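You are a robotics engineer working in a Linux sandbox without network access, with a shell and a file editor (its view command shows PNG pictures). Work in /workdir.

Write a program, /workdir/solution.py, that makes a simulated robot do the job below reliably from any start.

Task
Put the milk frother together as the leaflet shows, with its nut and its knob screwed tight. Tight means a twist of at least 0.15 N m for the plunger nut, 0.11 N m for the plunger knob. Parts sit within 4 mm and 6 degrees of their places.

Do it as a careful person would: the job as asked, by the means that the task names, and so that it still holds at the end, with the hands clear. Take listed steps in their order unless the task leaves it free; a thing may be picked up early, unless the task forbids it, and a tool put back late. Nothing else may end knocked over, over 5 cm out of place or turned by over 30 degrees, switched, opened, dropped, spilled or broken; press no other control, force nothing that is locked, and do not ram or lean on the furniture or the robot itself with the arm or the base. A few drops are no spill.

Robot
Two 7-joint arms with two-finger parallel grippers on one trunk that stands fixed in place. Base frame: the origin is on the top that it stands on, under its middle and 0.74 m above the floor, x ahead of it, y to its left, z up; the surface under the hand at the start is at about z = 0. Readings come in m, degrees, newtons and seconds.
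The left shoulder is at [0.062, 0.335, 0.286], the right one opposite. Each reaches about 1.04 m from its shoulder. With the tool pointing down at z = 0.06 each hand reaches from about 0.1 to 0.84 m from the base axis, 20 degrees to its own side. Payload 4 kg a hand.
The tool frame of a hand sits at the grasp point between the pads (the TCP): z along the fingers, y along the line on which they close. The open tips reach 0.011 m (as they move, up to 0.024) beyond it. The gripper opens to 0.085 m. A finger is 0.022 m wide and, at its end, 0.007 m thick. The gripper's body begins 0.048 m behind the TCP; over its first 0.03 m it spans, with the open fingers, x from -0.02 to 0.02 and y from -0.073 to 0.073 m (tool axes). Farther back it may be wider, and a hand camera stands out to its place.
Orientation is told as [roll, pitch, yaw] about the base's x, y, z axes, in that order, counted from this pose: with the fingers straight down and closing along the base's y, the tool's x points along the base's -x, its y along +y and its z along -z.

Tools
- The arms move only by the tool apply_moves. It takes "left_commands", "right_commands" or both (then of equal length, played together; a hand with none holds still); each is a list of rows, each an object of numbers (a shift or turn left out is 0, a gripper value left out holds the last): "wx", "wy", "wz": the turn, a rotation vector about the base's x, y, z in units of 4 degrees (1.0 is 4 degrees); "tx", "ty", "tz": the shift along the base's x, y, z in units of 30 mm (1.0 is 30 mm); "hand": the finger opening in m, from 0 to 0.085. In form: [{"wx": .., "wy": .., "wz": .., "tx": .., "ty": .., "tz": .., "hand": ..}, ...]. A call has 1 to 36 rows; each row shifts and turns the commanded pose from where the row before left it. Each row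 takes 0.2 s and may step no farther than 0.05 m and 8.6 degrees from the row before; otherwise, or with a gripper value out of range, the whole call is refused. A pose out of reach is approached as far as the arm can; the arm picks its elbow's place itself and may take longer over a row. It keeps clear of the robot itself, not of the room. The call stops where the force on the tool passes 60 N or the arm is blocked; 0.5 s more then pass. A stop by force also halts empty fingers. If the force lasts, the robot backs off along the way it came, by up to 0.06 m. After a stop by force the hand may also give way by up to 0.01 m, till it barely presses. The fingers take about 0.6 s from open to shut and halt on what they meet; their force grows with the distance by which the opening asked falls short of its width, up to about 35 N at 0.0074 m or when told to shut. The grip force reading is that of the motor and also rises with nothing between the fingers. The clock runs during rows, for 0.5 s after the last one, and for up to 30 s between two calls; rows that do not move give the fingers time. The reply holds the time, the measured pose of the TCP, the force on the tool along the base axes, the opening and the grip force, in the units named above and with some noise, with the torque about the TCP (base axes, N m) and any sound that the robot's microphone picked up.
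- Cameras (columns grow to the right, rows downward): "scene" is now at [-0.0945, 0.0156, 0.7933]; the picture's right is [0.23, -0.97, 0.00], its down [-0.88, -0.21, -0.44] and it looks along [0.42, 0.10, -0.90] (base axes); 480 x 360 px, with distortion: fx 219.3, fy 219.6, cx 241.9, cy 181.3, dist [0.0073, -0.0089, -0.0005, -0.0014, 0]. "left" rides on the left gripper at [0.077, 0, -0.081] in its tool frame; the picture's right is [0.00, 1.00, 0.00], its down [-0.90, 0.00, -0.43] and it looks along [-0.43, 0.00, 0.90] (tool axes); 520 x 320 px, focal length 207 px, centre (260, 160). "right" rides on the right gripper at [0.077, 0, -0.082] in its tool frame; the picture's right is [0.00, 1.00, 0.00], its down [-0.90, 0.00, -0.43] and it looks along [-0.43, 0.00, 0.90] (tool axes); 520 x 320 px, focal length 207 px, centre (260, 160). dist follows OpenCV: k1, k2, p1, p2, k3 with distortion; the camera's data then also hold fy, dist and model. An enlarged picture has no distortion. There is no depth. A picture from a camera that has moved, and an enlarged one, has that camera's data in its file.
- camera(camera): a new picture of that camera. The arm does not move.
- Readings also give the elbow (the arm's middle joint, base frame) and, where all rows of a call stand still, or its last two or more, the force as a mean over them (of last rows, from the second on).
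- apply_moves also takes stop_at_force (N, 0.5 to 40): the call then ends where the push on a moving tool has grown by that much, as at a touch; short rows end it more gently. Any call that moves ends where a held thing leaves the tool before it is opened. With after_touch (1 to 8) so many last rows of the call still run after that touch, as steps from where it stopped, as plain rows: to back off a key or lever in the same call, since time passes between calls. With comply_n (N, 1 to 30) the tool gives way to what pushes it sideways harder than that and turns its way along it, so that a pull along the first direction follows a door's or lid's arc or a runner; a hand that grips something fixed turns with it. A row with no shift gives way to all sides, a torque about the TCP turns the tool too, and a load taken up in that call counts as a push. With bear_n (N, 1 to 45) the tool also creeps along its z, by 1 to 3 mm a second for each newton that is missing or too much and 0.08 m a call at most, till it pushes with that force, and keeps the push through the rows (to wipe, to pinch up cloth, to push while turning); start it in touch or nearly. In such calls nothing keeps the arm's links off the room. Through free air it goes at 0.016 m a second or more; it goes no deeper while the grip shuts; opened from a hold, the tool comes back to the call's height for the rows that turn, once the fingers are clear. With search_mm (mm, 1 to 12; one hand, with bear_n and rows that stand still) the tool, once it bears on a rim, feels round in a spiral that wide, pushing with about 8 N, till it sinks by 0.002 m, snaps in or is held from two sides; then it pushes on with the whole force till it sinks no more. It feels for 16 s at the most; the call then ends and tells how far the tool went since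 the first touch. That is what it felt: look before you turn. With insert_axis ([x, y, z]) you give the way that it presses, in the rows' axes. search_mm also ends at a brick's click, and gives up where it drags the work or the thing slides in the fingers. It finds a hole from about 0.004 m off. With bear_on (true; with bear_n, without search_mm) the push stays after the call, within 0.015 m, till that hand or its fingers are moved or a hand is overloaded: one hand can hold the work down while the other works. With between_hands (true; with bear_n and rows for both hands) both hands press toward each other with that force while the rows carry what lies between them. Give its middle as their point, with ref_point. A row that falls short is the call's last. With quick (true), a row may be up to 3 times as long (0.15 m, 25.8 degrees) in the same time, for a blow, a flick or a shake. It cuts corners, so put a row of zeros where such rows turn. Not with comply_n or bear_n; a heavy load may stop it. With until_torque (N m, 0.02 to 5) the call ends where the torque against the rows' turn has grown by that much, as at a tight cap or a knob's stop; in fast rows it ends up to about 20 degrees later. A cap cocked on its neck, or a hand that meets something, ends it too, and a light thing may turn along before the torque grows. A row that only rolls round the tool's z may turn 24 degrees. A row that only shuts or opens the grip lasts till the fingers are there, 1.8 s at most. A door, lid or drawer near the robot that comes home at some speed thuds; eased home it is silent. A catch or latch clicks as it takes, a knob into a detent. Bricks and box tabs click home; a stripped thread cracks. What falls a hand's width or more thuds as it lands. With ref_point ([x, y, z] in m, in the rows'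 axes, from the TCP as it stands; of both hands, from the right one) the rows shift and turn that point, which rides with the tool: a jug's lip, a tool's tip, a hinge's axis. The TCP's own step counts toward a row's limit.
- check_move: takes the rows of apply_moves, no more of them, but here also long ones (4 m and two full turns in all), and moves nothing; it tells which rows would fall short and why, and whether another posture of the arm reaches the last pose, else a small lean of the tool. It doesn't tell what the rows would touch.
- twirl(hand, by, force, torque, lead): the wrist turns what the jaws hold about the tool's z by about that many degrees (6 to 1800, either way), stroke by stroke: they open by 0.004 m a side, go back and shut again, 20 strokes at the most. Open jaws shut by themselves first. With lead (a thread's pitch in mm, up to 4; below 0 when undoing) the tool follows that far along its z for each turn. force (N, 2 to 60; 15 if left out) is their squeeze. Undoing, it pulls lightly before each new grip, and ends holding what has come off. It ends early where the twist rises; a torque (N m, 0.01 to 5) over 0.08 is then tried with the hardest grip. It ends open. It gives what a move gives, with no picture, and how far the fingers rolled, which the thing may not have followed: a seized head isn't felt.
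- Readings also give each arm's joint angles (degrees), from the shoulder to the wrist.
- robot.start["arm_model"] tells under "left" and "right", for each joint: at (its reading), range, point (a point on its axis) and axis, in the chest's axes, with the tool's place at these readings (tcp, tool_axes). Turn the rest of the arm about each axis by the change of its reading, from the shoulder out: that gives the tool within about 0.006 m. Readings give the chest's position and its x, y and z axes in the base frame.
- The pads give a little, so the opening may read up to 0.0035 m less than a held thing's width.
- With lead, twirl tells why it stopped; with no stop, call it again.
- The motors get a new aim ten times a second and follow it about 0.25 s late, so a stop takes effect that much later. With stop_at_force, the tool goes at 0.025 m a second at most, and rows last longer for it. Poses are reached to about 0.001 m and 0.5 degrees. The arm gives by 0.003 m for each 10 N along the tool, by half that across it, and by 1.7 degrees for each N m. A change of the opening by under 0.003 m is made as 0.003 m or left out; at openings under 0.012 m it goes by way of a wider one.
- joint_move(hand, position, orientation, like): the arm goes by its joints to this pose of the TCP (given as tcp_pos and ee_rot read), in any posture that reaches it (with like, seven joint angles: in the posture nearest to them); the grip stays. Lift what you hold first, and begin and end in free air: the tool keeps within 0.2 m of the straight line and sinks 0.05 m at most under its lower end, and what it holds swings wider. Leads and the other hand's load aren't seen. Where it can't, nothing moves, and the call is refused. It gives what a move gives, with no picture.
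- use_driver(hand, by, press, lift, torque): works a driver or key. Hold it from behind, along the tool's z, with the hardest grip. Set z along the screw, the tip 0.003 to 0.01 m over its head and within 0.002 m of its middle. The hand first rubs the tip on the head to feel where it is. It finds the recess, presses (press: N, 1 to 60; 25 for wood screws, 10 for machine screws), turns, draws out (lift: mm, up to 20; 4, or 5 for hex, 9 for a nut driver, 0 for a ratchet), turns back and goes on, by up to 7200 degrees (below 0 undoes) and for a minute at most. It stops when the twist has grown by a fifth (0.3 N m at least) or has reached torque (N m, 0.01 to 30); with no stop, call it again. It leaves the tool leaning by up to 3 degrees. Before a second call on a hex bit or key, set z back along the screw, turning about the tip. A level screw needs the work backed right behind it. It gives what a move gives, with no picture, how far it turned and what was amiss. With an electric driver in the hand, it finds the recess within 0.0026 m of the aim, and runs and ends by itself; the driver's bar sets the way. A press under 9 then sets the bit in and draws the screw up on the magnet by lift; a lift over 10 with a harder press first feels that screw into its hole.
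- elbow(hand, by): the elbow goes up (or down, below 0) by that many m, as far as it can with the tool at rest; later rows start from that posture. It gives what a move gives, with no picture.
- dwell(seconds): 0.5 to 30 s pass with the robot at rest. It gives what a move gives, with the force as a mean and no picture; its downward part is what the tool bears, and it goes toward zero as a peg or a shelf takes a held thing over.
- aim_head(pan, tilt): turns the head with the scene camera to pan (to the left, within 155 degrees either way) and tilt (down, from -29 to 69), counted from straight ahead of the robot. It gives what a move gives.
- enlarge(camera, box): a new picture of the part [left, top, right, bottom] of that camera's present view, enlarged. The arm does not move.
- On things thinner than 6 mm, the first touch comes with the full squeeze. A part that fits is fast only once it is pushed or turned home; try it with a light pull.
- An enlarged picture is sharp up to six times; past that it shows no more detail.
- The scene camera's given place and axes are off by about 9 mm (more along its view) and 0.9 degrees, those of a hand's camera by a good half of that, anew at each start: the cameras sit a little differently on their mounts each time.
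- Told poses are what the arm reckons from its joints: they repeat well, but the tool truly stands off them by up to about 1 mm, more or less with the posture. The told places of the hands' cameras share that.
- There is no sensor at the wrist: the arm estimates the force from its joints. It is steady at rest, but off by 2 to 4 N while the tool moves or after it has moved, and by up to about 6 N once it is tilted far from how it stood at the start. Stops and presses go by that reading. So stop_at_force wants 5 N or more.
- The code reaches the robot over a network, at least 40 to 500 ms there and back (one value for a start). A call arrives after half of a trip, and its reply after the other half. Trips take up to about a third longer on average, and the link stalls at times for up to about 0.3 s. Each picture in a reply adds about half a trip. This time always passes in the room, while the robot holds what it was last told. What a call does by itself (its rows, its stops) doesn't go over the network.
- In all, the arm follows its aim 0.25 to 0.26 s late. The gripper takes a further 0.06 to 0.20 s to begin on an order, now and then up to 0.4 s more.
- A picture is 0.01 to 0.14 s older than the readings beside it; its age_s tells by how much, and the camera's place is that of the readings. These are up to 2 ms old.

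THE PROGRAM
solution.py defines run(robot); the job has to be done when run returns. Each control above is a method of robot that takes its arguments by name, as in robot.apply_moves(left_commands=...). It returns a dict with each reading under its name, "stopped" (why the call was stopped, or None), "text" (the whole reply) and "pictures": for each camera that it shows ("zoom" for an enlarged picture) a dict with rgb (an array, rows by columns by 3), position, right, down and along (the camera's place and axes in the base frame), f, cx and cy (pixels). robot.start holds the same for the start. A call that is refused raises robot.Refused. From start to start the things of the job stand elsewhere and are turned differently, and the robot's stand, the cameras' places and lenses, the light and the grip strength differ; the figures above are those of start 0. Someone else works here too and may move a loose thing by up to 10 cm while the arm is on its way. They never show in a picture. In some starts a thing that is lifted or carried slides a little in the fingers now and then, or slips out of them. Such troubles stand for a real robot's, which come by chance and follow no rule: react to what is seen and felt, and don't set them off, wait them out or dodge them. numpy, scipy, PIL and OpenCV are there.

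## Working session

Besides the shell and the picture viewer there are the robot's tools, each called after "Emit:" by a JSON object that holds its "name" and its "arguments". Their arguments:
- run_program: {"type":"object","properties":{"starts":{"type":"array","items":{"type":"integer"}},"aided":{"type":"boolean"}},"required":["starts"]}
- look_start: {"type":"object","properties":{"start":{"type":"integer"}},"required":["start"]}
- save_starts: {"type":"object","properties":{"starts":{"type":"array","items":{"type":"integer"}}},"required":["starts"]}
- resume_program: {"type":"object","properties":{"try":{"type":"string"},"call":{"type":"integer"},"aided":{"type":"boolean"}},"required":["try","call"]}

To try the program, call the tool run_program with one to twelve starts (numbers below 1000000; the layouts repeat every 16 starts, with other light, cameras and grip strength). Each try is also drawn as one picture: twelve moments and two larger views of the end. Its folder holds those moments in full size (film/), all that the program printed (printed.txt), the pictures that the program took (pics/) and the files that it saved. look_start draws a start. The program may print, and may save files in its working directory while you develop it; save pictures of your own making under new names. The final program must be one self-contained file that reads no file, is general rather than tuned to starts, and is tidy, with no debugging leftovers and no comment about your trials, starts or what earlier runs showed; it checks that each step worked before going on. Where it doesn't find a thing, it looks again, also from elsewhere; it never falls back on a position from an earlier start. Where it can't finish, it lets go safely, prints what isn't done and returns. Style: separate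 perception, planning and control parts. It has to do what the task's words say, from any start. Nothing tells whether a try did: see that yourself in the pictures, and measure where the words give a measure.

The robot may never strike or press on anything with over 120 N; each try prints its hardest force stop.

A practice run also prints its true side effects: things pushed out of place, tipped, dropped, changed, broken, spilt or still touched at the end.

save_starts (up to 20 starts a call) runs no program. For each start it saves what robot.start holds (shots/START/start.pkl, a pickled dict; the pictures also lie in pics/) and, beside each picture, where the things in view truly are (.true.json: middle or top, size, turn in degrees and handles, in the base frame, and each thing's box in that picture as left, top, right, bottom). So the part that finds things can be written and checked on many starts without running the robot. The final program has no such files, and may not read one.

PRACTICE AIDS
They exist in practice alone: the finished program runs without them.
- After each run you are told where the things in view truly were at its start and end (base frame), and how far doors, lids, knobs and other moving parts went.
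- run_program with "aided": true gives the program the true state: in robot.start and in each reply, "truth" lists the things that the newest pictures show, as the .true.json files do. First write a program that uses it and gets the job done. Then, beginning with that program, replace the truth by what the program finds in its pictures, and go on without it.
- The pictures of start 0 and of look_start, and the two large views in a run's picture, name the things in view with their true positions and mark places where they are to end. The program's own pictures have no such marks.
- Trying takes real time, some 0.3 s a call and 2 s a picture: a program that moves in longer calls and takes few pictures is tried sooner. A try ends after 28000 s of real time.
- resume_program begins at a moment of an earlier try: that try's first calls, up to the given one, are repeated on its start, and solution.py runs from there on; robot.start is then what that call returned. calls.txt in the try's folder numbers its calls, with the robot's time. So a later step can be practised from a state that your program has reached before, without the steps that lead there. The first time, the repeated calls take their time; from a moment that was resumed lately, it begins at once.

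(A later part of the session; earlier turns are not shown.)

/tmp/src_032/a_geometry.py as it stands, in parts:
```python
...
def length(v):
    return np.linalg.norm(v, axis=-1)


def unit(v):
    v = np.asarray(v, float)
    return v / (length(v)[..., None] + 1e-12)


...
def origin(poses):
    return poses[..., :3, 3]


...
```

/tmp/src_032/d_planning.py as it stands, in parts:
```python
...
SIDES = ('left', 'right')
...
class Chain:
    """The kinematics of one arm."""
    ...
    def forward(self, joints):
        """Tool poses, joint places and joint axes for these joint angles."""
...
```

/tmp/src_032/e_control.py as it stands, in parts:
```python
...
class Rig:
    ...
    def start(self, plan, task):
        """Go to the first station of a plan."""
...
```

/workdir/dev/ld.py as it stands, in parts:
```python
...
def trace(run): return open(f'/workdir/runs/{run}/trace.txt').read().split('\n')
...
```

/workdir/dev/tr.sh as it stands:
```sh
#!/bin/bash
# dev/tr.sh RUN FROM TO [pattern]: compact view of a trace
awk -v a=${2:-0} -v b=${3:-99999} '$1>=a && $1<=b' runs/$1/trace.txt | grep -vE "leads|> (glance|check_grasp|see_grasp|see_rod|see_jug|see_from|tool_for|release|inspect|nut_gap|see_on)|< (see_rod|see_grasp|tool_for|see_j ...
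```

Emit:
{"name": "run_program", "arguments": {"starts": [32,44,48,56,58,61,66,67,69,70,76,84], "aided": true}}

```text
start 32: the program ran to its end; ended at 599 s after 385 calls; force stops 0; side effects: none; picture: runs/032_start32/film.png
truly, at the start (base frame, m): frother jug middle [0.329, 0.206, 0.063], turned -135.0 degrees; plunger middle [0.379, 0.293, 0.085], turned 24.0 degrees; coarse sieve middle [0.483, 0.313, 0.016], turned -135.0 degrees; fine sieve middle [0.393, 0.421, 0.016], turned -129.0 degrees; sieve spacer middle [0.528, 0.252, 0.008], turned -124.0 degrees; frother lid middle [0.182, 0.036, 0.024], turned 24.0 degrees; plunger nut middle [0.411, 0.156, 0.013], turned -89.0 degrees; plunger knob middle [0.078, 0.059, 0.013], turned -72.0 degrees; frother leaflet middle [0.523, 0.076, 0.133], turned -134.0 degrees; green board middle [0.315, 0.219, 0.005], turned -135.0 degrees
truly, at the end (base frame, m): frother jug middle [0.329, 0.206, 0.063], turned -135.0 degrees; plunger middle [0.315, 0.22, 0.089], turned -36.0 degrees; coarse sieve middle [0.315, 0.219, 0.024], turned -153.0 degrees; fine sieve middle [0.393, 0.421, 0.016], turned -129.0 degrees; sieve spacer middle [0.528, 0.252, 0.008], turned -124.0 degrees; frother lid middle [0.182, 0.036, 0.024], turned 24.0 degrees; plunger nut middle [0.411, 0.156, 0.013], turned -89.0 degrees; plunger knob middle [0.078, 0.059, 0.013], turned -72.0 degrees; green board middle [0.315, 0.219, 0.005], turned -135.0 degrees; frother leaflet middle [0.523, 0.076, 0.133], turned -134.0 degrees
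Trying to put the spacer on the rod: no way was found to take the spacer
Trying to put the spacer on the rod: no way was found to take the spacer
Trying to put the spacer on the rod: no way was found to take the spacer
Trying to put the spacer on the rod: no way was found to take the spacer
Trying to put the spacer on the rod: no way was found to take the spacer
Trying to put the spacer on the rod: no way was found to take the spacer
Not done: put the spacer on the rod; put the fine sieve on the rod; put the nut on the rod; screw the nut tight; put the plunger back into the jug; put the lid on; screw the knob on tight
calls 385 time 598.8 cpu 130 MB 388

start 44: the program ran to its end; ended at 935 s after 524 calls; force stops 0; side effects: none; picture: runs/032_start44/film.png
truly, at the start (base frame, m): frother jug middle [0.336, 0.129, 0.063], turned -135.0 degrees; plunger middle [0.419, 0.179, 0.085], turned -135.0 degrees; coarse sieve middle [0.483, 0.243, 0.016], turned -135.0 degrees; fine sieve middle [0.433, 0.367, 0.014], turned -16.0 degrees; sieve spacer middle [0.205, 0.098, 0.016], turned -158.0 degrees; frother lid middle [0.275, 0.011, 0.024], turned 30.0 degrees; plunger nut middle [0.294, 0.236, 0.017], turned -144.0 degrees; plunger knob middle [0.134, -0.095, 0.013], turned -11.0 degrees; frother leaflet middle [0.513, 0.003, 0.133], turned -134.0 degrees; green board middle [0.315, 0.148, 0.005], turned -135.0 degrees
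truly, at the end (base frame, m): frother jug middle [0.337, 0.128, 0.063], turned -154.0 degrees; plunger middle [0.33, 0.145, 0.089], turned 44.0 degrees; coarse sieve middle [0.33, 0.144, 0.023], turned 32.0 degrees; fine sieve middle [0.33, 0.145, 0.045], turned 134.0 degrees; frother lid middle [0.33, 0.145, 0.121], turned -19.0 degrees; plunger nut middle [0.33, 0.145, 0.058], turned 79.0 degrees; plunger knob middle [0.33, 0.145, 0.166], turned -152.0 degrees; green board middle [0.316, 0.149, 0.005], turned -135.0 degrees; frother leaflet middle [0.513, 0.003, 0.133], turned -134.0 degrees
Trying to put the coarse sieve on the rod: the hand missed the coarse sieve
The frother is put together.
calls 524 time 934.9 cpu 89 MB 383

start 48: the program ran to its end; ended at 235 s after 151 calls; force stops 0; side effects: fr spacer is still touched; picture: runs/032_start48/film.png
truly, at the start (base frame, m): frother jug middle [0.329, 0.206, 0.063], turned -135.0 degrees; plunger middle [0.379, 0.293, 0.085], turned 24.0 degrees; coarse sieve middle [0.483, 0.313, 0.016], turned -135.0 degrees; fine sieve middle [0.393, 0.421, 0.016], turned -129.0 degrees; sieve spacer middle [0.528, 0.252, 0.008], turned -124.0 degrees; frother lid middle [0.182, 0.036, 0.024], turned 24.0 degrees; plunger nut middle [0.411, 0.156, 0.013], turned -89.0 degrees; plunger knob middle [0.078, 0.059, 0.013], turned -72.0 degrees; frother leaflet middle [0.523, 0.076, 0.133], turned -134.0 degrees; green board middle [0.315, 0.219, 0.005], turned -135.0 degrees
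truly, at the end (base frame, m): frother jug middle [0.329, 0.206, 0.063], turned -135.0 degrees; plunger middle [0.315, 0.218, 0.089], turned -20.0 degrees; coarse sieve middle [0.315, 0.218, 0.024], turned -137.0 degrees; fine sieve middle [0.393, 0.421, 0.016], turned -129.0 degrees; sieve spacer middle [0.276, 0.485, 0.281], turned -144.0 degrees; frother lid middle [0.182, 0.036, 0.024], turned 24.0 degrees; plunger nut middle [0.411, 0.156, 0.013], turned -89.0 degrees; plunger knob middle [0.078, 0.059, 0.013], turned -72.0 degrees; frother leaflet middle [0.523, 0.076, 0.133], turned -134.0 degrees; green board middle [0.315, 0.219, 0.005], turned -135.0 degrees
Trying to put the coarse sieve on the rod: the hand missed the coarse sieve
Trying to put the spacer on the rod: joint_move was refused: it found no way there; nothing moved
joint_move was refused: it found no way there; nothing moved
Trying to put the spacer on the rod: joint_move was refused: it found no way there; nothing moved
joint_move was refused: it found no way there; nothing moved
Trying to put the spacer on the rod: joint_move was refused: it found no way there; nothing moved
joint_move was refused: it found no way there; nothing moved
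Trying to put the spacer on the rod: joint_move was refused: it found no way there; nothing moved
joint_move was refused: it found no way there; nothing moved
Trying to put the spacer on the rod: joint_move was refused: it found no way there; nothing moved
joint_move was refused: it found no way there; nothing moved
Trying to put the spacer on the rod: joint_move was refused: it found no way there; nothing moved
joint_move was refused: it found no way there; nothing moved
Not done: put the spacer on the rod; put the fine sieve on the rod; put the nut on the rod; screw the nut tight; put the plunger back into the jug; put the lid on; screw the knob on tight
calls 139 time 235.2 cpu 55 MB 387

start 56: the program ran to its end; ended at 1274 s after 646 calls; force stops 0; side effects: none; picture: runs/032_start56/film.png
truly, at the start (base frame, m): frother jug middle [0.329, 0.135, 0.063], turned -135.0 degrees; plunger middle [0.419, 0.179, 0.085], turned -135.0 degrees; coarse sieve middle [0.483, 0.243, 0.016], turned -135.0 degrees; fine sieve middle [0.373, 0.331, 0.016], turned -163.0 degrees; frother lid middle [0.281, -0.007, 0.024], turned 137.0 degrees; plunger nut middle [0.142, -0.092, 0.007], turned 25.0 degrees; plunger knob middle [0.219, -0.128, 0.013], turned 50.0 degrees; frother leaflet middle [0.502, -0.015, 0.133], turned -137.0 degrees; green board middle [0.315, 0.148, 0.005], turned -135.0 degrees
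truly, at the end (base frame, m): frother jug middle [0.331, 0.128, 0.063], turned -151.0 degrees; plunger middle [0.322, 0.146, 0.089], turned 149.0 degrees; coarse sieve middle [0.323, 0.145, 0.023], turned 105.0 degrees; fine sieve middle [0.322, 0.145, 0.045], turned 50.0 degrees; frother lid middle [0.321, 0.145, 0.121], turned 114.0 degrees; plunger knob middle [0.322, 0.146, 0.166], turned -144.0 degrees; green board middle [0.316, 0.149, 0.005], turned -135.0 degrees; frother leaflet middle [0.502, -0.015, 0.133], turned -137.0 degrees
Trying to put the coarse sieve on the rod: the hand missed the coarse sieve
Trying to put the spacer on the rod: the right arm was stopped: stopped (right hand): the held thing left the tool; the commanded pose is now the measured one
The frother is put together.
calls 646 time 1274.0 cpu 131 MB 430

start 58: the program ran to its end; ended at 244 s after 156 calls; force stops 0; side effects: none; picture: runs/032_start58/film.png
truly, at the start (base frame, m): frother jug middle [0.303, 0.175, 0.063], turned 85.0 degrees; plunger middle [0.419, 0.25, 0.085], turned -135.0 degrees; coarse sieve middle [0.483, 0.313, 0.016], turned -135.0 degrees; fine sieve middle [0.409, 0.387, 0.016], turned -135.0 degrees; sieve spacer middle [0.578, 0.41, 0.006], turned -152.0 degrees; frother lid middle [0.178, 0.013, 0.021], turned 38.0 degrees; plunger nut middle [0.077, 0.062, 0.007], turned 102.0 degrees; plunger knob middle [0.129, 0.124, 0.023], turned 31.0 degrees; frother leaflet middle [0.536, 0.042, 0.133], turned -131.0 degrees; green board middle [0.315, 0.219, 0.005], turned -135.0 degrees
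truly, at the end (base frame, m): frother jug middle [0.303, 0.175, 0.063], turned 85.0 degrees; plunger middle [0.378, 0.284, 0.085], turned -131.0 degrees; coarse sieve middle [0.483, 0.313, 0.016], turned -135.0 degrees; fine sieve middle [0.409, 0.387, 0.016], turned -135.0 degrees; sieve spacer middle [0.578, 0.41, 0.006], turned -152.0 degrees; frother lid middle [0.178, 0.013, 0.021], turned 38.0 degrees; plunger nut middle [0.077, 0.062, 0.007], turned 102.0 degrees; plunger knob middle [0.129, 0.124, 0.023], turned 31.0 degrees; green board middle [0.315, 0.219, 0.005], turned -135.0 degrees; frother leaflet middle [0.536, 0.042, 0.133], turned -131.0 degrees
Trying to put the plunger into the jug: no way was found to fit the plunger
Trying to put the plunger into the jug: no way was found to fit the plunger
Trying to put the plunger into the jug: no way was found to fit the plunger
Trying to put the plunger into the jug: no way was found to fit the plunger
Trying to put the plunger into the jug: no way was found to fit the plunger
Trying to put the plunger into the jug: no way was found to fit the plunger
Not done: put the plunger into the jug; put the coarse sieve on the rod; put the spacer on the rod; put the fine sieve on the rod; put the nut on the rod; screw the nut tight; put the plunger back into the jug; put the lid on; screw the knob on tight
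calls 156 time 243.8 cpu 39 MB 406

start 61: the program ran to its end; ended at 869 s after 452 calls; force stops 0; side effects: fr knob is still touched; picture: runs/032_start61/film.png
truly, at the start (base frame, m): frother jug middle [0.287, 0.178, 0.063], turned -90.0 degrees; plunger middle [0.32, 0.273, 0.085], turned -90.0 degrees; coarse sieve middle [0.35, 0.365, 0.016], turned -59.0 degrees; fine sieve middle [0.22, 0.334, 0.016], turned 180.0 degrees; frother lid middle [0.296, 0.066, 0.024], turned -73.0 degrees; plunger nut middle [0.222, -0.017, 0.017], turned 88.0 degrees; plunger knob middle [0.433, 0.071, 0.014], turned 48.0 degrees; frother leaflet middle [0.532, 0.197, 0.133], turned -85.0 degrees; green board middle [0.268, 0.178, 0.005], turned -90.0 degrees
truly, at the end (base frame, m): frother jug middle [0.287, 0.178, 0.063], turned -90.0 degrees; plunger middle [0.268, 0.179, 0.089], turned 124.0 degrees; coarse sieve middle [0.268, 0.178, 0.023], turned 161.0 degrees; frother lid middle [0.268, 0.179, 0.121], turned -73.0 degrees; plunger knob middle [0.289, -0.05, 0.347], turned 43.0 degrees; frother leaflet middle [0.532, 0.197, 0.133], turned -85.0 degrees; green board middle [0.268, 0.178, 0.005], turned -90.0 degrees
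Trying to put the nut on the rod: the right arm was stopped: stopped in row 7 (right hand): the held thing left the tool; the commanded pose is now the measured one
Trying to screw the knob on tight: joint_move was refused: it found no way there; nothing moved
joint_move was refused: it found no way there; nothing moved
Trying to screw the knob on tight: joint_move was refused: it found no way there; nothing moved
joint_move was refused: it found no way there; nothing moved
Trying to screw the knob on tight: joint_move was refused: it found no way there; nothing moved
joint_move was refused: it found no way there; nothing moved
Trying to screw the knob on tight: joint_move was refused: it found no way there; nothing moved
joint_move was refused: it found no way there; nothing moved
Trying to screw the knob on tight: joint_move was refused: it found no way there; nothing moved
joint_move was refused: it found no way there; nothing moved
Trying to screw the knob on tight: joint_move was refused: it found no way there; nothing moved
joint_move was refused: it found no way there; nothing moved
Not done: screw the knob on tight
calls 440 time 868.9 cpu 99 MB 405

start 66: the program ran to its end; ended at 967 s after 515 calls; force stops 0; side effects: none; picture: runs/032_start66/film.png
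truly, at the start (base frame, m): frother jug middle [0.304, 0.152, 0.063], turned -150.0 degrees; plunger middle [0.416, 0.194, 0.085], turned 49.0 degrees; coarse sieve middle [0.483, 0.243, 0.016], turned -135.0 degrees; fine sieve middle [0.42, 0.373, 0.015], turned 53.0 degrees; sieve spacer middle [0.346, 0.228, 0.016], turned -67.0 degrees; frother lid middle [0.2, -0.033, 0.024], turned 63.0 degrees; plunger nut middle [0.378, 0.272, 0.017], turned -89.0 degrees; plunger knob middle [0.115, 0.058, 0.023], turned -8.0 degrees; frother leaflet middle [0.511, -0.008, 0.133], turned -136.0 degrees; green board middle [0.315, 0.148, 0.005], turned -135.0 degrees
truly, at the end (base frame, m): frother jug middle [0.307, 0.154, 0.063], turned -177.0 degrees; plunger middle [0.308, 0.173, 0.089], turned 99.0 degrees; coarse sieve middle [0.308, 0.173, 0.023], turned -151.0 degrees; fine sieve middle [0.308, 0.174, 0.045], turned 12.0 degrees; sieve spacer middle [0.308, 0.174, 0.034], turned -53.0 degrees; frother lid middle [0.307, 0.173, 0.121], turned 8.0 degrees; plunger nut middle [0.308, 0.173, 0.058], turned -94.0 degrees; plunger knob middle [0.308, 0.173, 0.166], turned 163.0 degrees; green board middle [0.316, 0.149, 0.005], turned -135.0 degrees; frother leaflet middle [0.511, -0.008, 0.133], turned -136.0 degrees
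The frother is put together.
calls 515 time 967.1 cpu 83 MB 385

start 67: the program ran to its end; ended at 991 s after 553 calls; force stops 0; side effects: none; picture: runs/032_start67/film.png
truly, at the start (base frame, m): frother jug middle [0.308, 0.12, 0.063], turned 43.0 degrees; plunger middle [0.406, 0.19, 0.085], turned -132.0 degrees; coarse sieve middle [0.465, 0.257, 0.016], turned -132.0 degrees; fine sieve middle [0.165, 0.107, 0.016], turned -105.0 degrees; sieve spacer middle [0.341, 0.215, 0.016], turned -146.0 degrees; frother lid middle [0.176, -0.063, 0.02], turned 15.0 degrees; plunger nut middle [0.225, 0.171, 0.017], turned -79.0 degrees; plunger knob middle [0.248, 0.051, 0.023], turned 113.0 degrees; frother leaflet middle [0.509, 0.004, 0.133], turned -131.0 degrees; green board middle [0.304, 0.153, 0.005], turned -132.0 degrees
truly, at the end (base frame, m): frother jug middle [0.313, 0.125, 0.063], turned 35.0 degrees; plunger middle [0.324, 0.112, 0.089], turned -161.0 degrees; coarse sieve middle [0.324, 0.112, 0.023], turned -143.0 degrees; sieve spacer middle [0.324, 0.112, 0.034], turned -137.0 degrees; frother lid middle [0.324, 0.111, 0.121], turned 134.0 degrees; plunger knob middle [0.324, 0.112, 0.166], turned -111.0 degrees; green board middle [0.304, 0.154, 0.005], turned -132.0 degrees; frother leaflet middle [0.509, 0.004, 0.133], turned -131.0 degrees
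Trying to put the coarse sieve on the rod: the hand missed the coarse sieve
Trying to put the coarse sieve on the rod: the left arm was stopped: stopped in row 7 (left hand): the held thing left the tool; the commanded pose is now the measured one
Trying to put the lid on: the left arm was stopped: stopped in row 9 (left hand): the held thing left the tool; the commanded pose is now the measured one
The frother is put together.
calls 553 time 990.9 cpu 93 MB 386

start 69: the program ran to its end; ended at 1084 s after 517 calls; force stops 0; side effects: none; picture: runs/032_start69/film.png
truly, at the start (base frame, m): frother jug middle [0.329, 0.135, 0.063], turned -135.0 degrees; plunger middle [0.419, 0.179, 0.085], turned -135.0 degrees; coarse sieve middle [0.494, 0.228, 0.016], turned -38.0 degrees; fine sieve middle [0.441, 0.334, 0.016], turned 14.0 degrees; sieve spacer middle [0.158, -0.087, 0.006], turned 65.0 degrees; frother lid middle [0.284, 0.047, 0.024], turned 132.0 degrees; plunger nut middle [0.196, -0.056, 0.017], turned 93.0 degrees; plunger knob middle [0.221, -0.007, 0.023], turned -142.0 degrees; frother leaflet middle [0.507, -0.033, 0.133], turned -142.0 degrees; green board middle [0.315, 0.148, 0.005], turned -135.0 degrees
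truly, at the end (base frame, m): frother jug middle [0.325, 0.139, 0.063], turned -145.0 degrees; plunger middle [0.313, 0.156, 0.089], turned -74.0 degrees; coarse sieve middle [0.313, 0.156, 0.023], turned 19.0 degrees; fine sieve middle [0.314, 0.156, 0.045], turned -25.0 degrees; frother lid middle [0.314, 0.156, 0.121], turned 122.0 degrees; plunger knob middle [0.313, 0.156, 0.166], turned 9.0 degrees; green board middle [0.316, 0.149, 0.005], turned -135.0 degrees; frother leaflet middle [0.507, -0.033, 0.133], turned -142.0 degrees
The frother is put together.
calls 516 time 1084.3 cpu 79 MB 389

start 70: the program ran to its end; ended at 1308 s after 693 calls; force stops 0; side effects: none; picture: runs/032_start70/film.png
truly, at the start (base frame, m): frother jug middle [0.271, 0.176, 0.063], turned -77.0 degrees; plunger middle [0.32, 0.273, 0.085], turned -90.0 degrees; coarse sieve middle [0.354, 0.382, 0.016], turned 93.0 degrees; fine sieve middle [0.185, 0.39, 0.016], turned -14.0 degrees; sieve spacer middle [0.236, 0.466, 0.006], turned -40.0 degrees; frother lid middle [0.316, 0.043, 0.024], turned -90.0 degrees; plunger nut middle [0.241, 0.009, 0.017], turned -153.0 degrees; plunger knob middle [0.194, -0.094, 0.013], turned -97.0 degrees; frother leaflet middle [0.515, 0.189, 0.133], turned -91.0 degrees; green board middle [0.268, 0.178, 0.005], turned -90.0 degrees
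truly, at the end (base frame, m): frother jug middle [0.279, 0.178, 0.063], turned -116.0 degrees; plunger middle [0.262, 0.188, 0.089], turned -100.0 degrees; coarse sieve middle [0.262, 0.188, 0.023], turned 40.0 degrees; frother lid middle [0.262, 0.187, 0.121], turned -89.0 degrees; plunger knob middle [0.262, 0.188, 0.166], turned 76.0 degrees; green board middle [0.268, 0.178, 0.005], turned -90.0 degrees; frother leaflet middle [0.515, 0.189, 0.133], turned -91.0 degrees
Trying to put the spacer on the rod: the spacer does not go onto the rod
Trying to put the fine sieve on the rod: the fine sieve does not go into the jug
Trying to screw the knob on tight: the knob does not go onto the rod
The frother is put together.
calls 692 time 1308.3 cpu 116 MB 382

start 76: the program ran to its end; ended at 1127 s after 578 calls; force stops 0; side effects: none; picture: runs/032_start76/film.png
truly, at the start (base frame, m): frother jug middle [0.336, 0.129, 0.063], turned -135.0 degrees; plunger middle [0.419, 0.179, 0.085], turned -135.0 degrees; coarse sieve middle [0.483, 0.243, 0.016], turned -135.0 degrees; fine sieve middle [0.433, 0.367, 0.014], turned -16.0 degrees; sieve spacer middle [0.205, 0.098, 0.016], turned -158.0 degrees; frother lid middle [0.275, 0.011, 0.024], turned 30.0 degrees; plunger nut middle [0.294, 0.236, 0.017], turned -144.0 degrees; plunger knob middle [0.134, -0.095, 0.013], turned -11.0 degrees; frother leaflet middle [0.513, 0.003, 0.133], turned -134.0 degrees; green board middle [0.315, 0.148, 0.005], turned -135.0 degrees
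truly, at the end (base frame, m): frother jug middle [0.341, 0.123, 0.063], turned -157.0 degrees; plunger middle [0.335, 0.139, 0.089], turned 96.0 degrees; coarse sieve middle [0.335, 0.139, 0.023], turned 28.0 degrees; fine sieve middle [0.334, 0.14, 0.045], turned 117.0 degrees; frother lid middle [0.334, 0.139, 0.121], turned -3.0 degrees; plunger nut middle [0.335, 0.139, 0.058], turned 58.0 degrees; plunger knob middle [0.335, 0.139, 0.166], turned -157.0 degrees; green board middle [0.316, 0.148, 0.005], turned -135.0 degrees; frother leaflet middle [0.513, 0.003, 0.133], turned -134.0 degrees
Trying to put the plunger into the jug: the left arm was stopped: stopped in row 5 (left hand): the held thing left the tool; the commanded pose is now the measured one
Trying to put the coarse sieve on the rod: the left arm was stopped: stopped in row 9 (left hand): the held thing left the tool; the commanded pose is now the measured one
Trying to screw the nut tight: the left arm was stopped: stopped in row 5 (left hand): the held thing left the tool; the commanded pose is now the measured one
The frother is put together.
calls 578 time 1127.3 cpu 112 MB 416

start 84: the program ran to its end; ended at 199 s after 97 calls; force stops 0; side effects: fr rod is still touched; picture: runs/032_start84/film.png
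truly, at the start (base frame, m): frother jug middle [0.329, 0.135, 0.063], turned -135.0 degrees; plunger middle [0.419, 0.179, 0.085], turned -135.0 degrees; coarse sieve middle [0.483, 0.243, 0.016], turned -135.0 degrees; fine sieve middle [0.437, 0.322, 0.016], turned 56.0 degrees; sieve spacer middle [0.365, 0.294, 0.016], turned 131.0 degrees; frother lid middle [0.275, 0.032, 0.024], turned -101.0 degrees; plunger nut middle [0.24, -0.062, 0.017], turned -123.0 degrees; plunger knob middle [0.137, -0.082, 0.013], turned 140.0 degrees; frother leaflet middle [0.514, -0.048, 0.133], turned -141.0 degrees; green board middle [0.315, 0.148, 0.005], turned -135.0 degrees
truly, at the end (base frame, m): frother jug middle [0.329, 0.135, 0.063], turned -135.0 degrees; plunger middle [0.408, 0.424, 0.335], turned 151.0 degrees; coarse sieve middle [0.483, 0.243, 0.016], turned -135.0 degrees; fine sieve middle [0.437, 0.322, 0.016], turned 56.0 degrees; sieve spacer middle [0.365, 0.294, 0.016], turned 131.0 degrees; frother lid middle [0.275, 0.032, 0.024], turned -101.0 degrees; plunger nut middle [0.24, -0.062, 0.017], turned -123.0 degrees; plunger knob middle [0.137, -0.082, 0.013], turned 140.0 degrees; frother leaflet middle [0.514, -0.048, 0.133], turned -141.0 degrees
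Trying to put the plunger into the jug: toppled on purpose
Trying to put the plunger into the jug: the plunger is not in the hand as it should be
joint_move was refused: it found no way there; nothing moved
Trying to put the plunger into the jug: joint_move was refused: it found no way there; nothing moved
joint_move was refused: it found no way there; nothing moved
Trying to put the plunger into the jug: joint_move was refused: it found no way there; nothing moved
joint_move was refused: it found no way there; nothing moved
Trying to put the plunger into the jug: joint_move was refused: it found no way there; nothing moved
joint_move was refused: it found no way there; nothing moved
Trying to put the plunger into the jug: joint_move was refused: it found no way there; nothing moved
joint_move was refused: it found no way there; nothing moved
Traceback (most recent call last):
  File "solution.py", line 2260, in run
    _run(robot)
    ~~~~^^^^^^^
  File "solution.py", line 2066, in run
    while steps and job.attempt(*steps[0]):
                    ~~~~~~~~~~~^^^^^^^^^^^
  File "solution.py", line 2344, in _stopping_attempt
    raise RuntimeError('enough')
RuntimeError: enough

calls 88 time 198.4 cpu 45 MB 446
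```

```bash
cd /workdir; W=200 dev/tr.sh 032_start48 95 135 | grep -vE "truth (coarse|fine|plunger )" | head -50; grep -n "joint_move" runs/032_start48/calls.txt | tail -15 | cut -c1-250
```

```text
 97 154.7  go left [314.3 221 196.3] tilt 179.6 | at [313.6 220.9 195.9] tilt 179.6 open 0.0192 grip 43.0 F [-0.6 0.8 0.9] Tz 0.04 q [21 4 -2 125 0 50 -38]
 98 157.1  touch left [314.3 221 184.3] tilt 179.6 -> False | at [314.4 220.4 184.6] tilt 179.6 open 0.0192 grip 42.6 F [-1.5 0.5 0.1] Tz -0.01 q [21 6 -2 126 0 48 -39]
 98 157.1 < start_on_rod -> [270.5 248.7 273.5] tilt 179.9 cpu 1.7
 99 159.2  touch left 0.005 -> False | at [314.8 218.8 149.4] tilt 179.6 open 0.0188 grip 43.0 F [-1.2 0.2 -0.2] Tz 0.05 q [21 10 -3 130 1 40 -39]
 100 160.2  touch left 0.005 -> False | at [315.3 217.9 150.7] tilt 179.6 open 0.0188 grip 42.9 F [-0.1 -0.3 -1.1] Tz 0.02 q [21 10 -3 130 1 40 -40]
 101 163.3  touch left 0.002 -> False | at [315.2 217.7 126.7] tilt 179.6 open 0.0188 grip 42.8 F [-0.7 1.1 2.1] Tz -0.02 q [21 14 -2 132 1 34 -40]
 102 164.4  grip left 0.0308 | at [315.2 217.7 126.7] tilt 179.6 open 0.0308 grip 0.0 F [-0.6 1.1 2.3] Tz -0.03 q [21 14 -2 132 1 34 -40]
 103 166.4  go left [270.5 248.7 273.5] tilt 179.9 | at [269.8 248.8 273.3] tilt 179.9 open 0.0308 grip 0.0 F [0.7 -0.9 -2.6] Tz 0.01 q [19 -9 -2 121 -0 68 -35]
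 103 166.4 > in_place left coarse sieve
 104 166.4 standing rod end [315.4 217.7 14] moved [-0 0.1 0] score 0.82 truth centre [0.315, 0.218, 0.089] yaw -20.0
 105 166.4 < in_place -> True cpu 0.1
 105 166.4 < attempt -> True cpu 13.1
 105 166.4 > attempt put the spacer on the rod .
 105 166.4 > fit spacer .
 105 166.4 > pick spacer (left, right)
 105 166.4 > approach spacer (left, right)
 105 166.4 start reach the spacer Plan(left 11 [9 26 0 86 0 68 -144])
 106 174.2  swing left [527.7 252.5 240] tilt 180.0 | at [527.7 251.9 240.4] tilt 179.8 open 0.0308 grip 0.0 F [-0.7 0 0.5] Tz 0.1 q [11 26 3 86 -1 69 -143]
 107 175.1  grip left 0.038 | at [527.7 251.9 240.3] tilt 179.8 open 0.0377 grip 0.1 F [-0.8 0.1 0.6] Tz 0.1 q [11 26 3 86 -1 69 -143]
 109 177.3  go left [527.7 252.5 111] tilt 180.0 | at [527.7 253.5 110.1] tilt 179.6 open 0.0377 grip 0.2 F [-0.5 0.6 1.7] Tz 0.0 q [10 35 1 98 -1 47 -143]
 110 177.3 lying spacer [523.6 255.7 9.3] tilt 90.0 score 0.65 truth centre [0.528, 0.252, 0.008] yaw -124.0
 111 181.0  go left [527.7 253.5 240] tilt 179.6 | at [527.5 252.9 240.6] tilt 179.6 open 0.0377 grip 0.1 F [0.6 2.1 -1.4] Tz 0.03 q [11 25 3 86 -1 68 -143]
 111 181.0 start reach the spacer Plan(left 41 [-22 15 0 116 -50 51 -95])
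 112 184.7  swing left [493.6 304.9 240] tilt 142.3 | at [493.7 304.7 240.3] tilt 142.4 open 0.0377 grip 0.0 F [-0.1 -2.5 0.5] Tz 0.17 q [-22 15 -0 116 -50 50 -96]
 113 185.4  grip left 0.038 | at [493.4 305 239.6] tilt 142.4 open 0.0377 grip 0.0 F [-1 -2.2 -0.1] Tz 0.2 q [-22 15 -0 116 -50 50 -95]
 115 187.5  go left [493.6 304.9 99.2] tilt 142.3 | at [493.8 304.7 99.6] tilt 142.5 open 0.0377 grip 0.1 F [0.6 -1.7 1] Tz 0.07 q [-27 34 -7 125 -73 34 -63]
 116 187.5 lying spacer [523.7 256.3 8.8] tilt 89.9 score 0.62 truth centre [0.528, 0.252, 0.008] yaw -124.0
 116 187.5 < approach -> (left, Plan(left 43 [-11 7 0 126 -51 32 -94])) cpu 6.3
 116 187.5 > take left spacer [523.7 256.3 8.8] tilt 89.9 array(3, 4, 4)
 117 192.1  go left [516.4 261.3 39.7] tilt 144.9 | at [516.6 261.4 39.6] tilt 144.8 open 0.0377 grip 0.1 F [-1.5 0.5 0.2] Tz 0.0 q [-6 41 -0 133 -133 30 -8]
 118 193.9  touch left 0.003 -> False | at [523.2 256.6 27.4] tilt 144.8 open 0.0377 grip 0.1 F [-0.8 1.1 2.2] Tz -0.17 q [-5 43 0 132 -135 31 -7]
 119 195.0  grip left 0 | at [523.2 256.6 27.4] tilt 144.8 open 0.0164 grip 43.3 F [-0.7 1.2 2] Tz -0.18 q [-5 43 0 132 -135 31 -7]
 120 199.0 * truth sieve spacer [0.487, 0.281, 0.222] -125.0 [0.018, 0.018, 0.011]
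 120 199.0  go left [483.1 284 240] tilt 144.9 | at [482.7 284.4 240.5] tilt 145.0 open 0.0164 grip 43.0 F [-0.6 -0.2 -1.3] Tz -0.04 q [-19 7 -8 125 -49 32 -96]
 121 199.0 held spacer [482.3 285.2 222.3] tilt 90.1 in tool [11 0.5 14.5] tilt 54.9 moved [-0.8 1.1 0.4] score 0.63 truth centre [0.487, 0.281, 0.222] yaw -125.0
 121 199.0 > set_down
 121 199.0 start put the spacer down Plan(left 25 [-27 16 0 121 128 -63 -49])
 121 199.0 TROUBLE joint_move was refused: it found no way there; nothing moved
 121 199.0 TROUBLE joint_move was refused: it found no way there; nothing moved
 121 199.0 TROUBLE joint_move was refused: it found no way there; nothing moved
 121 199.0 TROUBLE joint_move was refused: it found no way there; nothing moved
 121 199.0 > let_go
 122 201.7  go left [482.7 284.4 240.5] tilt 145.0 | at [482.6 284.5 240.2] tilt 145.0 open 0.0164 grip 42.9 F [-0.8 -0.3 -1.5] Tz -0.01 q [-19 7 -8 125 -49 32 -96]
 122 201.7 > set_down
 122 201.7 start put the spacer down Plan(left 25 [-27 16 0 121 128 -63 -49])
 122 201.7 TROUBLE joint_move was refused: it found no way there; nothing moved
 122 201.7 TROUBLE joint_move was refused: it found no way there; nothing moved
 122 201.7 < rest left array(34, 4) -> Plan(left 3 [-35 -4 0 112 -0 72 -145]) cpu 0.2
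 122 201.7 start rest Plan(left 3 [-35 -4 0 112 -0 72 -145])
 123 206.5 * truth sieve spacer [0.275, 0.485, 0.282] -144.0 [0.018, 0.018, 0.011]
7:7 12.8 s joint_move
8:8 21.6 s joint_move
24:24 40.9 s joint_move
25:25 51.8 s joint_move
38:38 66.9 s joint_move
39:39 69.6 s joint_move
51:51 86.7 s joint_move
62:62 105.2 s joint_move
74:74 122.6 s joint_move
76:76 126.4 s joint_move
79:79 130.1 s joint_move
91:91 149.4 s joint_move
106:106 174.2 s joint_move
112:112 184.7 s joint_move
123:123 206.5 s joint_move
```

```bash
cd /workdir; W=200 dev/tr.sh 032_start61 415 440 | grep -vE "truth (coarse|fine|plunger \[)" | head -50; W=200 dev/tr.sh 032_start84 56 90 | grep -vE "truth (coarse|fine)" | head -60
```

```text
 415 814.9 lying knob [199 2.7 26] tilt 100.6 score 0.64 truth centre [0.186, 0.008, 0.024] yaw 36.0
 415 814.9 < approach -> (right, Plan(right 45 [86 13 0 106 17 65 69])) cpu 11.1
 415 814.9 > take right knob [199 2.7 26] tilt 100.6 array(3, 4, 4)
 418 822.7  go right [182.9 7.9 54] tilt 164.4 | at [182.8 7.8 54.6] tilt 164.5 open 0.0502 grip 0.0 F [-3.4 0.6 -0.1] Tz 0.13 q [84 33 2 122 28 31 54]
 419 825.0  touch right 0.003 -> False | at [187.3 5.9 39.4] tilt 164.2 open 0.0502 grip 0.1 F [-2 -0.6 0.7] Tz 0.19 q [84 36 3 122 30 29 53]
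 420 826.4  grip right 0 | at [187.3 6 39.5] tilt 164.2 open 0.0287 grip 41.6 F [-1.6 -0.8 1] Tz 0.16 q [84 36 3 122 30 29 53]
 421 830.3 * truth plunger knob [0.164, 0.015, 0.226] 38.0 [0.03, 0.03, 0.026]
 421 830.3  go right [164.9 13.7 240] tilt 164.4 | at [164.9 14 240.4] tilt 164.2 open 0.0287 grip 41.9 F [-0.2 0.6 -1.1] Tz -0.01 q [82 14 -5 106 18 65 67]
 422 830.3 held knob [176.4 9.7 227.5] tilt 100.7 in tool [-8.3 -0.6 15.7] tilt 95.1 moved [-0.2 -1.1 0.6] score 0.68 truth centre [0.164, 0.014, 0.225] yaw 38.0
 422 830.3 > set_down
 422 830.3 start put the knob down Plan(right 29 [22 30 0 124 116 -75 -27])
 422 830.3 TROUBLE joint_move was refused: it found no way there; nothing moved
 422 830.3 TROUBLE joint_move was refused: it found no way there; nothing moved
 422 830.3 TROUBLE joint_move was refused: it found no way there; nothing moved
 422 830.3 TROUBLE joint_move was refused: it found no way there; nothing moved
 422 830.3 TROUBLE joint_move was refused: it found no way there; nothing moved
 422 830.3 > let_go
 423 834.1  go right [164.9 14 240.4] tilt 164.2 | at [165 13.9 240.2] tilt 164.2 open 0.0287 grip 41.7 F [-0.2 0.5 -1] Tz -0.02 q [82 14 -5 106 18 65 67]
 423 834.1 > set_down
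 423 834.1 start put the knob down Plan(right 29 [22 30 0 124 116 -75 -27])
 423 834.1 TROUBLE joint_move was refused: it found no way there; nothing moved
 423 834.1 TROUBLE joint_move was refused: it found no way there; nothing moved
 423 834.1 < rest left array(34, 4) -> Plan(left 0 [-15 -6 0 102 -0 84 -45]) cpu 0.1
 423 834.1 start rest Plan(left 0 [-15 -6 0 102 -0 84 -45])
 424 836.4  go left [320.9 399.9 360] tilt 180.0 | at [320.7 399.9 360] tilt 179.9 open 0.0182 grip 0.0 F [0.5 -1.2 -2.1] Tz -0.07 q [-13 -6 2 102 0 84 -45]
 424 836.4  swing left [320.9 399.9 360] tilt 180.0 | at [320.7 399.9 360] tilt 179.9 open 0.0182 grip 0.0 F [0.5 -1.2 -2.1] Tz -0.07 q [-13 -6 2 102 0 84 -45]
 424 836.4 < rest right array(34, 4) -> Plan(right 2 [50 6 0 90 -0 84 70]) cpu 0.1
 424 836.4 start rest Plan(right 2 [50 6 0 90 -0 84 70])
 425 839.1 * truth plunger knob [0.289, -0.049, 0.346] 44.0 [0.03, 0.03, 0.026]
 425 839.1  swing right [291.3 -54.2 360] tilt 180.0 | at [291.6 -53.9 360.3] tilt 179.8 open 0.0287 grip 41.8 F [-0.9 0.7 -1.4] Tz -0.27 q [50 6 0 90 0 84 70]
 425 839.1 > screw_knob
 425 839.1 > fit knob .
 425 839.1 > pick knob (left, right)
 425 839.1 > set_down
 425 839.1 start put the knob down Plan(right 31 [22 30 0 124 116 -75 -27])
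 425 839.1 TROUBLE joint_move was refused: it found no way there; nothing moved
 425 839.1 TROUBLE joint_move was refused: it found no way there; nothing moved
 425 839.1 TROUBLE joint_move was refused: it found no way there; nothing moved
 425 839.1 TROUBLE joint_move was refused: it found no way there; nothing moved
 425 839.1 TROUBLE joint_move was refused: it found no way there; nothing moved
 425 839.1 > let_go
 426 841.5  go right [291.6 -53.9 360.3] tilt 179.8 | at [291.4 -53.7 360] tilt 179.8 open 0.0287 grip 41.6 F [-1 0.7 -1.4] Tz -0.27 q [50 6 0 90 0 84 70]
 426 841.5 > set_down
 426 841.5 start put the knob down Plan(right 31 [22 30 0 124 116 -75 -27])
 426 841.5 TROUBLE joint_move was refused: it found no way there; nothing moved
 426 841.5 TROUBLE joint_move was refused: it found no way there; nothing moved
 426 841.5 < rest left array(34, 4) -> Plan(left 0 [-15 -6 0 102 -0 84 -45]) cpu 0.2
 426 841.5 start rest Plan(left 0 [-15 -6 0 102 -0 84 -45])
 427 843.8  go left [320.9 399.9 360] tilt 180.0 | at [320.7 399.9 360] tilt 179.9 open 0.0182 grip 0.0 F [0.7 -1.1 -2.1] Tz -0.06 q [-13 -6 2 102 0 84 -45]
 427 843.8  swing left [320.9 399.9 360] tilt 180.0 | at [320.7 399.9 360] tilt 179.9 open 0.0182 grip 0.0 F [0.7 -1.1 -2.1] Tz -0.06 q [-13 -6 2 102 0 84 -45]
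 56 118.6 rim [314.6 147.5 115] share 0.78 mount [-0 0 -0] truth centre [0.329, 0.135, 0.063] yaw -135.0
 56 118.6 < peer -> right cpu 0.2
 56 118.6 > in_place right plunger
 57 118.6 standing rod end [309.2 141.6 14] moved [-5.4 -5.9 -0] score 0.21 truth centre [0.236, 0.251, 0.023] yaw 169.0
 57 118.6 TROUBLE the tip of the rod is not in view
 57 118.6 TROUBLE the tip of the rod is not in view
 57 118.6 < in_place -> False cpu 0.1
 57 118.6 < rest left array(34, 4) -> Plan(left 2 [-35 6 0 90 0 84 -25]) cpu 0.2
 57 118.6 start rest Plan(left 2 [-35 6 0 90 0 84 -25])
 58 122.7  swing left [355 536.6 360] tilt 180.0 | at [354.8 536.9 360.3] tilt 179.7 open 0.0849 grip 0.0 F [0.7 1.4 0.9] Tz -0.16 q [-32 7 4 90 -0 84 -24]
 58 122.7 < rest right array(34, 4) -> Plan(right 2 [30 6 0 90 -0 84 150]) cpu 0.2
 58 122.7 start rest Plan(right 2 [30 6 0 90 -0 84 150])
 59 125.3  swing right [371.9 -149.9 360] tilt 180.0 | at [371.8 -150.4 360.2] tilt 179.7 open 0.0852 grip 0.1 F [1.6 -1.2 -1.8] Tz -0.16 q [32 6 3 90 -1 84 151]
 59 125.3 > fit plunger .
 59 125.3 > pick plunger (left, right)
 59 125.3 > approach plunger (left, right)
 60 125.3 > see_toppled  array(315, 315, 3)
 60 125.3 < see_toppled -> True cpu 2.1
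 60 125.3 toppled [204.9 183.1 43.2] tilt 104.3 truth centre [0.236, 0.251, 0.023] yaw 169.0
 62 125.3 start reach the plunger Plan(left 24 [-41 15 0 112 -21 100 -41])
 63 136.2  swing left [244.5 342.8 310] tilt 128.6 | at [244.1 342.7 309.9] tilt 128.9 open 0.0849 grip 0.1 F [1.8 1.4 2.2] Tz -0.07 q [-41 15 1 112 -21 100 -40]
 64 138.0  grip left 0.026 | at [244.5 342.7 309.7] tilt 128.9 open 0.0261 grip 0.1 F [2 1.5 2.4] Tz -0.18 q [-41 15 1 112 -21 100 -40]
 65 138.0 > see_toppled  array(210, 210, 3)
 65 138.0 < see_toppled -> True cpu 1.4
 65 138.0 toppled [229.2 182 42.8] tilt 104.0 truth centre [0.236, 0.251, 0.023] yaw 169.0
 66 143.0  go left [244.5 342.8 91.5] tilt 128.6 | at [244.3 342.6 91.2] tilt 128.2 open 0.0261 grip 0.1 F [1.1 2.4 4.1] Tz -0.05 q [-42 44 -0 123 -24 64 -26]
 67 143.0 > see_toppled  array(200, 200, 3)
 67 143.0 < see_toppled -> True cpu 1.5
 67 143.0 toppled [226.2 170.7 39.7] tilt 102.2 truth centre [0.236, 0.251, 0.023] yaw 169.0
 67 143.0 < approach -> (left, Plan(left 22 [-40 18 0 110 -24 101 -42])) cpu 11.0
 67 143.0 > take left plunger [226.2 170.7 39.7] tilt 102.2 array(3, 4, 4)
 68 148.7  go left [246.2 281.8 46.7] tilt 126.0 | at [246.1 281.7 46.8] tilt 126.4 open 0.0261 grip 0.1 F [0.9 2.8 2.6] Tz 0.02 q [-38 52 -5 128 -32 51 -22]
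 69 150.8  touch left 0.003 -> False | at [242.3 271.4 37.8] tilt 125.9 open 0.0261 grip 0.1 F [1.7 1.4 3.8] Tz -0.19 q [-38 54 -6 129 -34 48 -21]
 70 152.2  grip left 0 | at [242.4 270.6 37.5] tilt 125.9 open 0.0057 grip 40.8 F [2.3 1.4 3.5] Tz -0.2 q [-38 54 -6 129 -34 48 -21]
 71 157.5 * truth plunger [0.258, 0.316, 0.295] 170.0 [0.066, 0.066, 0.15]
 71 157.5  go left [265.8 335 310] tilt 126.0 | at [265.6 335.5 310] tilt 126.0 open 0.0057 grip 40.6 F [2.4 2.9 3.1] Tz -0.17 q [-39 18 0 110 -24 101 -42]
 72 157.5 held plunger [248.6 235.7 309.5] tilt 102.0 in tool [-60.9 -0.8 80.8] tilt 130.2 moved [-0.7 0.1 -2.5] score 0.18 truth centre [0.258, 0.316, 0.296] yaw 170.0
 72 157.5 TROUBLE the plunger is not in the hand as it should be
 72 157.5 TROUBLE the plunger is not in the hand as it should be
 72 157.5 TROUBLE the plunger is not in the hand as it should be
 72 157.5 TROUBLE the plunger is not in the hand as it should be
 72 157.5 TROUBLE the plunger is not in the hand as it should be
 72 157.5 > let_go
 73 159.8  go left [265.6 335.5 310] tilt 126.0 | at [265.6 335.5 310.7] tilt 126.0 open 0.0057 grip 40.9 F [2.7 3.2 2.8] Tz -0.24 q [-39 18 0 110 -24 101 -42]
 73 159.8 > set_down
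 73 159.8 start put the plunger down Plan(left 11 [23 9 0 119 139 -86 -43])
 73 159.8 TROUBLE joint_move was refused: it found no way there; nothing moved
 73 159.8 TROUBLE joint_move was refused: it found no way there; nothing moved
 73 159.8 < rest left array(34, 4) -> Plan(left 1 [-15 6 0 90 0 84 -45]) cpu 0.2
 73 159.8 start rest Plan(left 1 [-15 6 0 90 0 84 -45])
 74 163.8 * truth plunger [0.408, 0.424, 0.335] 150.0 [0.066, 0.066, 0.15]
 74 163.8  swing left [407.8 423.3 360] tilt 180.0 | at [408.1 423.2 360.2] tilt 179.9 open 0.0057 grip 40.6 F [-0.3 2 0.8] Tz -0.16 q [-15 7 1 90 -0 84 -45]
 74 163.8 < rest right array(34, 4) -> Plan(right 0 [30 6 0 90 -0 84 150]) cpu 0.1
 74 163.8 start rest Plan(right 0 [30 6 0 90 -0 84 150])
 75 165.2  go right [371.9 -149.9 360] tilt 180.0 | at [371.8 -149.9 360.1] tilt 179.7 open 0.0852 grip 0.1 F [1.5 -1.1 -1.1] Tz -0.15 q [32 7 3 90 -0 84 150]
 75 165.2  swing right [371.9 -149.9 360] tilt 180.0 | at [371.8 -149.9 360.1] tilt 179.7 open 0.0852 grip 0.1 F [1.5 -1.1 -1.1] Tz -0.15 q [32 7 3 90 -0 84 150]
 75 165.2 > fit plunger .
 75 165.2 > pick plunger (left, right)
 75 165.2 > set_down
 75 165.2 < rest right array(1530, 4) -> Plan(right 1 [30 -6 0 102 -0 84 150]) cpu 0.2
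```

```bash
cd /workdir; cat > /tmp/j1.py <<'E'
exec(open('/workdir/dev/ld.py').read())
np.set_printoptions(precision=0,suppress=True,linewidth=200)
st=pickle.load(open(glob.glob('/workdir/shots/*/start.pkl')[0],'rb'))
ch={s:Chain(st,s) for s in SIDES}
print(ch['left'].limits.T)
rows=[]
for f in sorted(glob.glob('/workdir/runs/0[23]*/trace.txt')):
    run=f.split('/')[-2]
    if int(run[:3])<28: continue
    q={}; L=open(f).read().split('\n'); seenp=set()
    for i,l in enumerate(L):
        m=re.search(r'start (.*?) Plan\((\w+) \d+ \[(.*?)\]( via)?',l)
        if m and m.group(2) in q:
            side=m.group(2); a=q[side]; b=np.array(m.group(3).split(),float)
            nxt=' '.join(L[i+1:i+4])
            refused='refused' in L[i+1]
            rowsd=(not refused) and np.abs(a-b).max()>12 and any(re.search(r'\. go '+side,x) and x[:4]==y[:4] and '. swing' in y for x,y in zip(L[i+1:i+12],L[i+2:i+13]) )
            p=origin(ch[side].forward(np.linspace(a,b,30))[0]); d=unit(p[-1]-p[0]); t=np.clip((p-p[0])@d,0,length(p[-1]-p[0]))
            dev=length(p-p[0]-t[:,None]*d).max(); sink=min(p[0,2],p[-1,2])-p[:,2].min()
            key=(run,tuple(a),tuple(b))
            if key in seenp: continue
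            seenp.add(key)
            rows.append((run,m.group(1),side,a,b,dev,sink,refused,rowsd,bool(m.group(4))))
        m=re.search(r'\. \w+ (left|right) .* q \[(.*?)\]',l)
        if m: q[m.group(1)]=np.array(m.group(2).split(),float)
print(len(rows))
for r in rows:
    if r[7] or r[3][5]*r[4][5]<0 or r[5]>.17 or r[6]>.04: print(r[0],r[1][:16],r[2],r[3],r[4],'dev %.3f sink %.3f'%r[5:7],'REFUSED' if r[7] else '', 'rows' if r[8] else '','via' if r[9] else '')
E
python /tmp/j1.py | cut -c1-200 | head -90
```

```text
[[-175. -126. -175.    2. -175. -117. -175.]
 [ 175.  126.  175.  145.  175.  117.  175.]]
1775
028_start32 put the spacer d left [-14.   6.  -3. 126. -50.  32. -95.] [  24.   30.    0.   89.   24.   87. -141.] dev 0.085 sink 0.041   
028_start36 look round left [ 14.  51.   2.  39.  -2.  90. -87.] [123.  -3.   0. 123.  -0.  60. 147.] dev 0.261 sink 0.000   via
028_start37 look round left [-27.  -4.   7. 112.   1.  72. 154.] [123. -16.   0. 115.   0.  81. 147.] dev 0.191 sink 0.000   
028_start37 look round left [120. -15.  -3. 115.  -1.  80. 148.] [-31.   0.   0. 102.   0.  78.  31.] dev 0.203 sink 0.000   
028_start38 reach the knob left [ -33.    6.    3.   90.   -0.   84. -144.] [ 72.  21.   0.  93.   0.  66. -87.] dev 0.170 sink 0.000   
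028_start41 look round left [-29.  -4.   6. 112.   1.  72.  94.] [126. -15.   0. 115.  -0.  80. 144.] dev 0.201 sink 0.000   
028_start41 look round left [122. -15.  -3. 115.  -1.  80. 145.] [-26.   3.   0.  99.  -0.  78. 146.] dev 0.207 sink 0.000   
028_start41 look round left [123. -15.  -2. 114.  -0.  80. 145.] [-26.   3.   0.  99.  -0.  78. 146.] dev 0.206 sink 0.000   
029_start37 reach the spacer left [ 91. -13. 117. 101.  12.  74.  24.] [78. 20.  0. 94.  0. 65. 27.] dev 0.193 sink 0.000   
029_start42 look round left [122. -12.  -5. 112.  -1.  79. 113.] [-42.   7.   0.  95.   0.  78.  42.] dev 0.272 sink 0.000   
029_start42 look round left [-40.   7.   3.  95.  -0.  78.  43.] [81. 22.  0. 75.  0. 83. 69.] dev 0.224 sink 0.000   
029_start42 look round left [101. -15.  -3. 115.  -1.  81.  77.] [-34.   6.   0.  96.   0.  78. -26.] dev 0.187 sink 0.000   
029_start42 look round left [-29.   6.   6.  96.  -1.  78. -24.] [81. 22.  0. 75.  0. 83. 69.] dev 0.196 sink 0.000   
029_start42 look round left [102. -16.  -2. 115.  -0.  81.  76.] [-34.   6.   0.  96.   0.  78. -26.] dev 0.184 sink 0.000   
029_start42 look round left [-30.   6.   5.  96.  -1.  78. -24.] [81. 22.  0. 75.  0. 83. 69.] dev 0.196 sink 0.000   
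029_start42 look round left [101. -15.  -2. 115.  -1.  81.  77.] [-34.   6.   0.  96.   0.  78. -26.] dev 0.185 sink 0.000   
029_start42 look round left [-30.   6.   5.  96.  -0.  78. -25.] [81. 22.  0. 75.  0. 83. 69.] dev 0.198 sink 0.000   
031_start65 reach the lid left [-33.  -4.   2. 112.   0.  72. -25.] [  67.   40.    0.   62.    0.   79. -112.] dev 0.195 sink 0.000   
031_start73 topple it right [ 54.  45.  -3.  38.   2.  97. 124.] [ 35.  17.   0. 118.  82. -37. -54.] dev 0.242 sink 0.005 REFUSED  
031_start74 topple it left [  37.   18.    2.  110.   40.   63. -118.] [-44.  34.   0. 121. -34.  90. -14.] dev 0.098 sink 0.067   
031_start74 reach the coarse left [ -4.   7.  -1. 113.  -5.  68. -24.] [-49.  37.   0. 105. 149. -97. -20.] dev 0.379 sink 0.022   
031_start74 reach the coarse left [-52.  47. -31.  80. 155. -88. 126.] [  3.  19.   0.  96.  -0.  65. 147.] dev 0.348 sink 0.002   
031_start77 topple it right [ 52.  43.  -2.  65. -32.  53.  67.] [ 21.  34.   0. 124. -69.  77. -22.] dev 0.063 sink 0.055   
032_start48 put the spacer d left [-19.   7.  -8. 125. -49.  32. -96.] [-27.  16.   0. 121. 128. -63. -49.] dev 0.233 sink 0.016 REFUSED  
032_start48 put the spacer d left [ -34.   -4.    1.  112.    0.   72. -145.] [-27.  16.   0. 121. 128. -63. -49.] dev 0.307 sink 0.000 REFUSED  
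032_start48 put the spacer d left [ -34.   -4.    1.  112.    0.   72. -144.] [-27.  16.   0. 121. 128. -63. -49.] dev 0.307 sink 0.000 REFUSED  
032_start48 put the spacer d left [ -34.   -4.    1.  112.    0.   73. -145.] [-27.  16.   0. 121. 128. -63. -49.] dev 0.311 sink 0.000 REFUSED  
032_start61 put the knob dow right [ 69.  27.   8.  89.  23.  57. 126.] [ 35.  35.   0.  96. -36.  91. 146.] dev 0.079 sink 0.061   
032_start61 put the knob dow right [ 82.  14.  -5. 106.  18.  65.  67.] [ 22.  30.   0. 124. 116. -75. -27.] dev 0.229 sink 0.030 REFUSED  
032_start61 put the knob dow right [50.  6.  0. 90.  0. 84. 70.] [ 22.  30.   0. 124. 116. -75. -27.] dev 0.309 sink 0.017 REFUSED  
032_start61 put the knob dow right [50.  7.  0. 90. -0. 84. 70.] [ 22.  30.   0. 124. 116. -75. -27.] dev 0.308 sink 0.017 REFUSED  
032_start84 put the plunger  left [-39.  18.   0. 110. -24. 101. -42.] [ 23.   9.   0. 119. 139. -86. -43.] dev 0.391 sink 0.115 REFUSED  
032_start84 put the plunger  left [-15.   7.   1.  90.  -0.  84. -45.] [ 23.   9.   0. 119. 139. -86. -43.] dev 0.377 sink 0.000 REFUSED  
032_start84 put the plunger  left [-15.   6.   1.  90.  -0.  83. -45.] [ 23.   9.   0. 119. 139. -86. -43.] dev 0.374 sink 0.000 REFUSED  
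032_start84 put the plunger  left [-15.   7.   0.  90.   0.  84. -44.] [ 23.   9.   0. 119. 139. -86. -43.] dev 0.375 sink 0.000 REFUSED  
```

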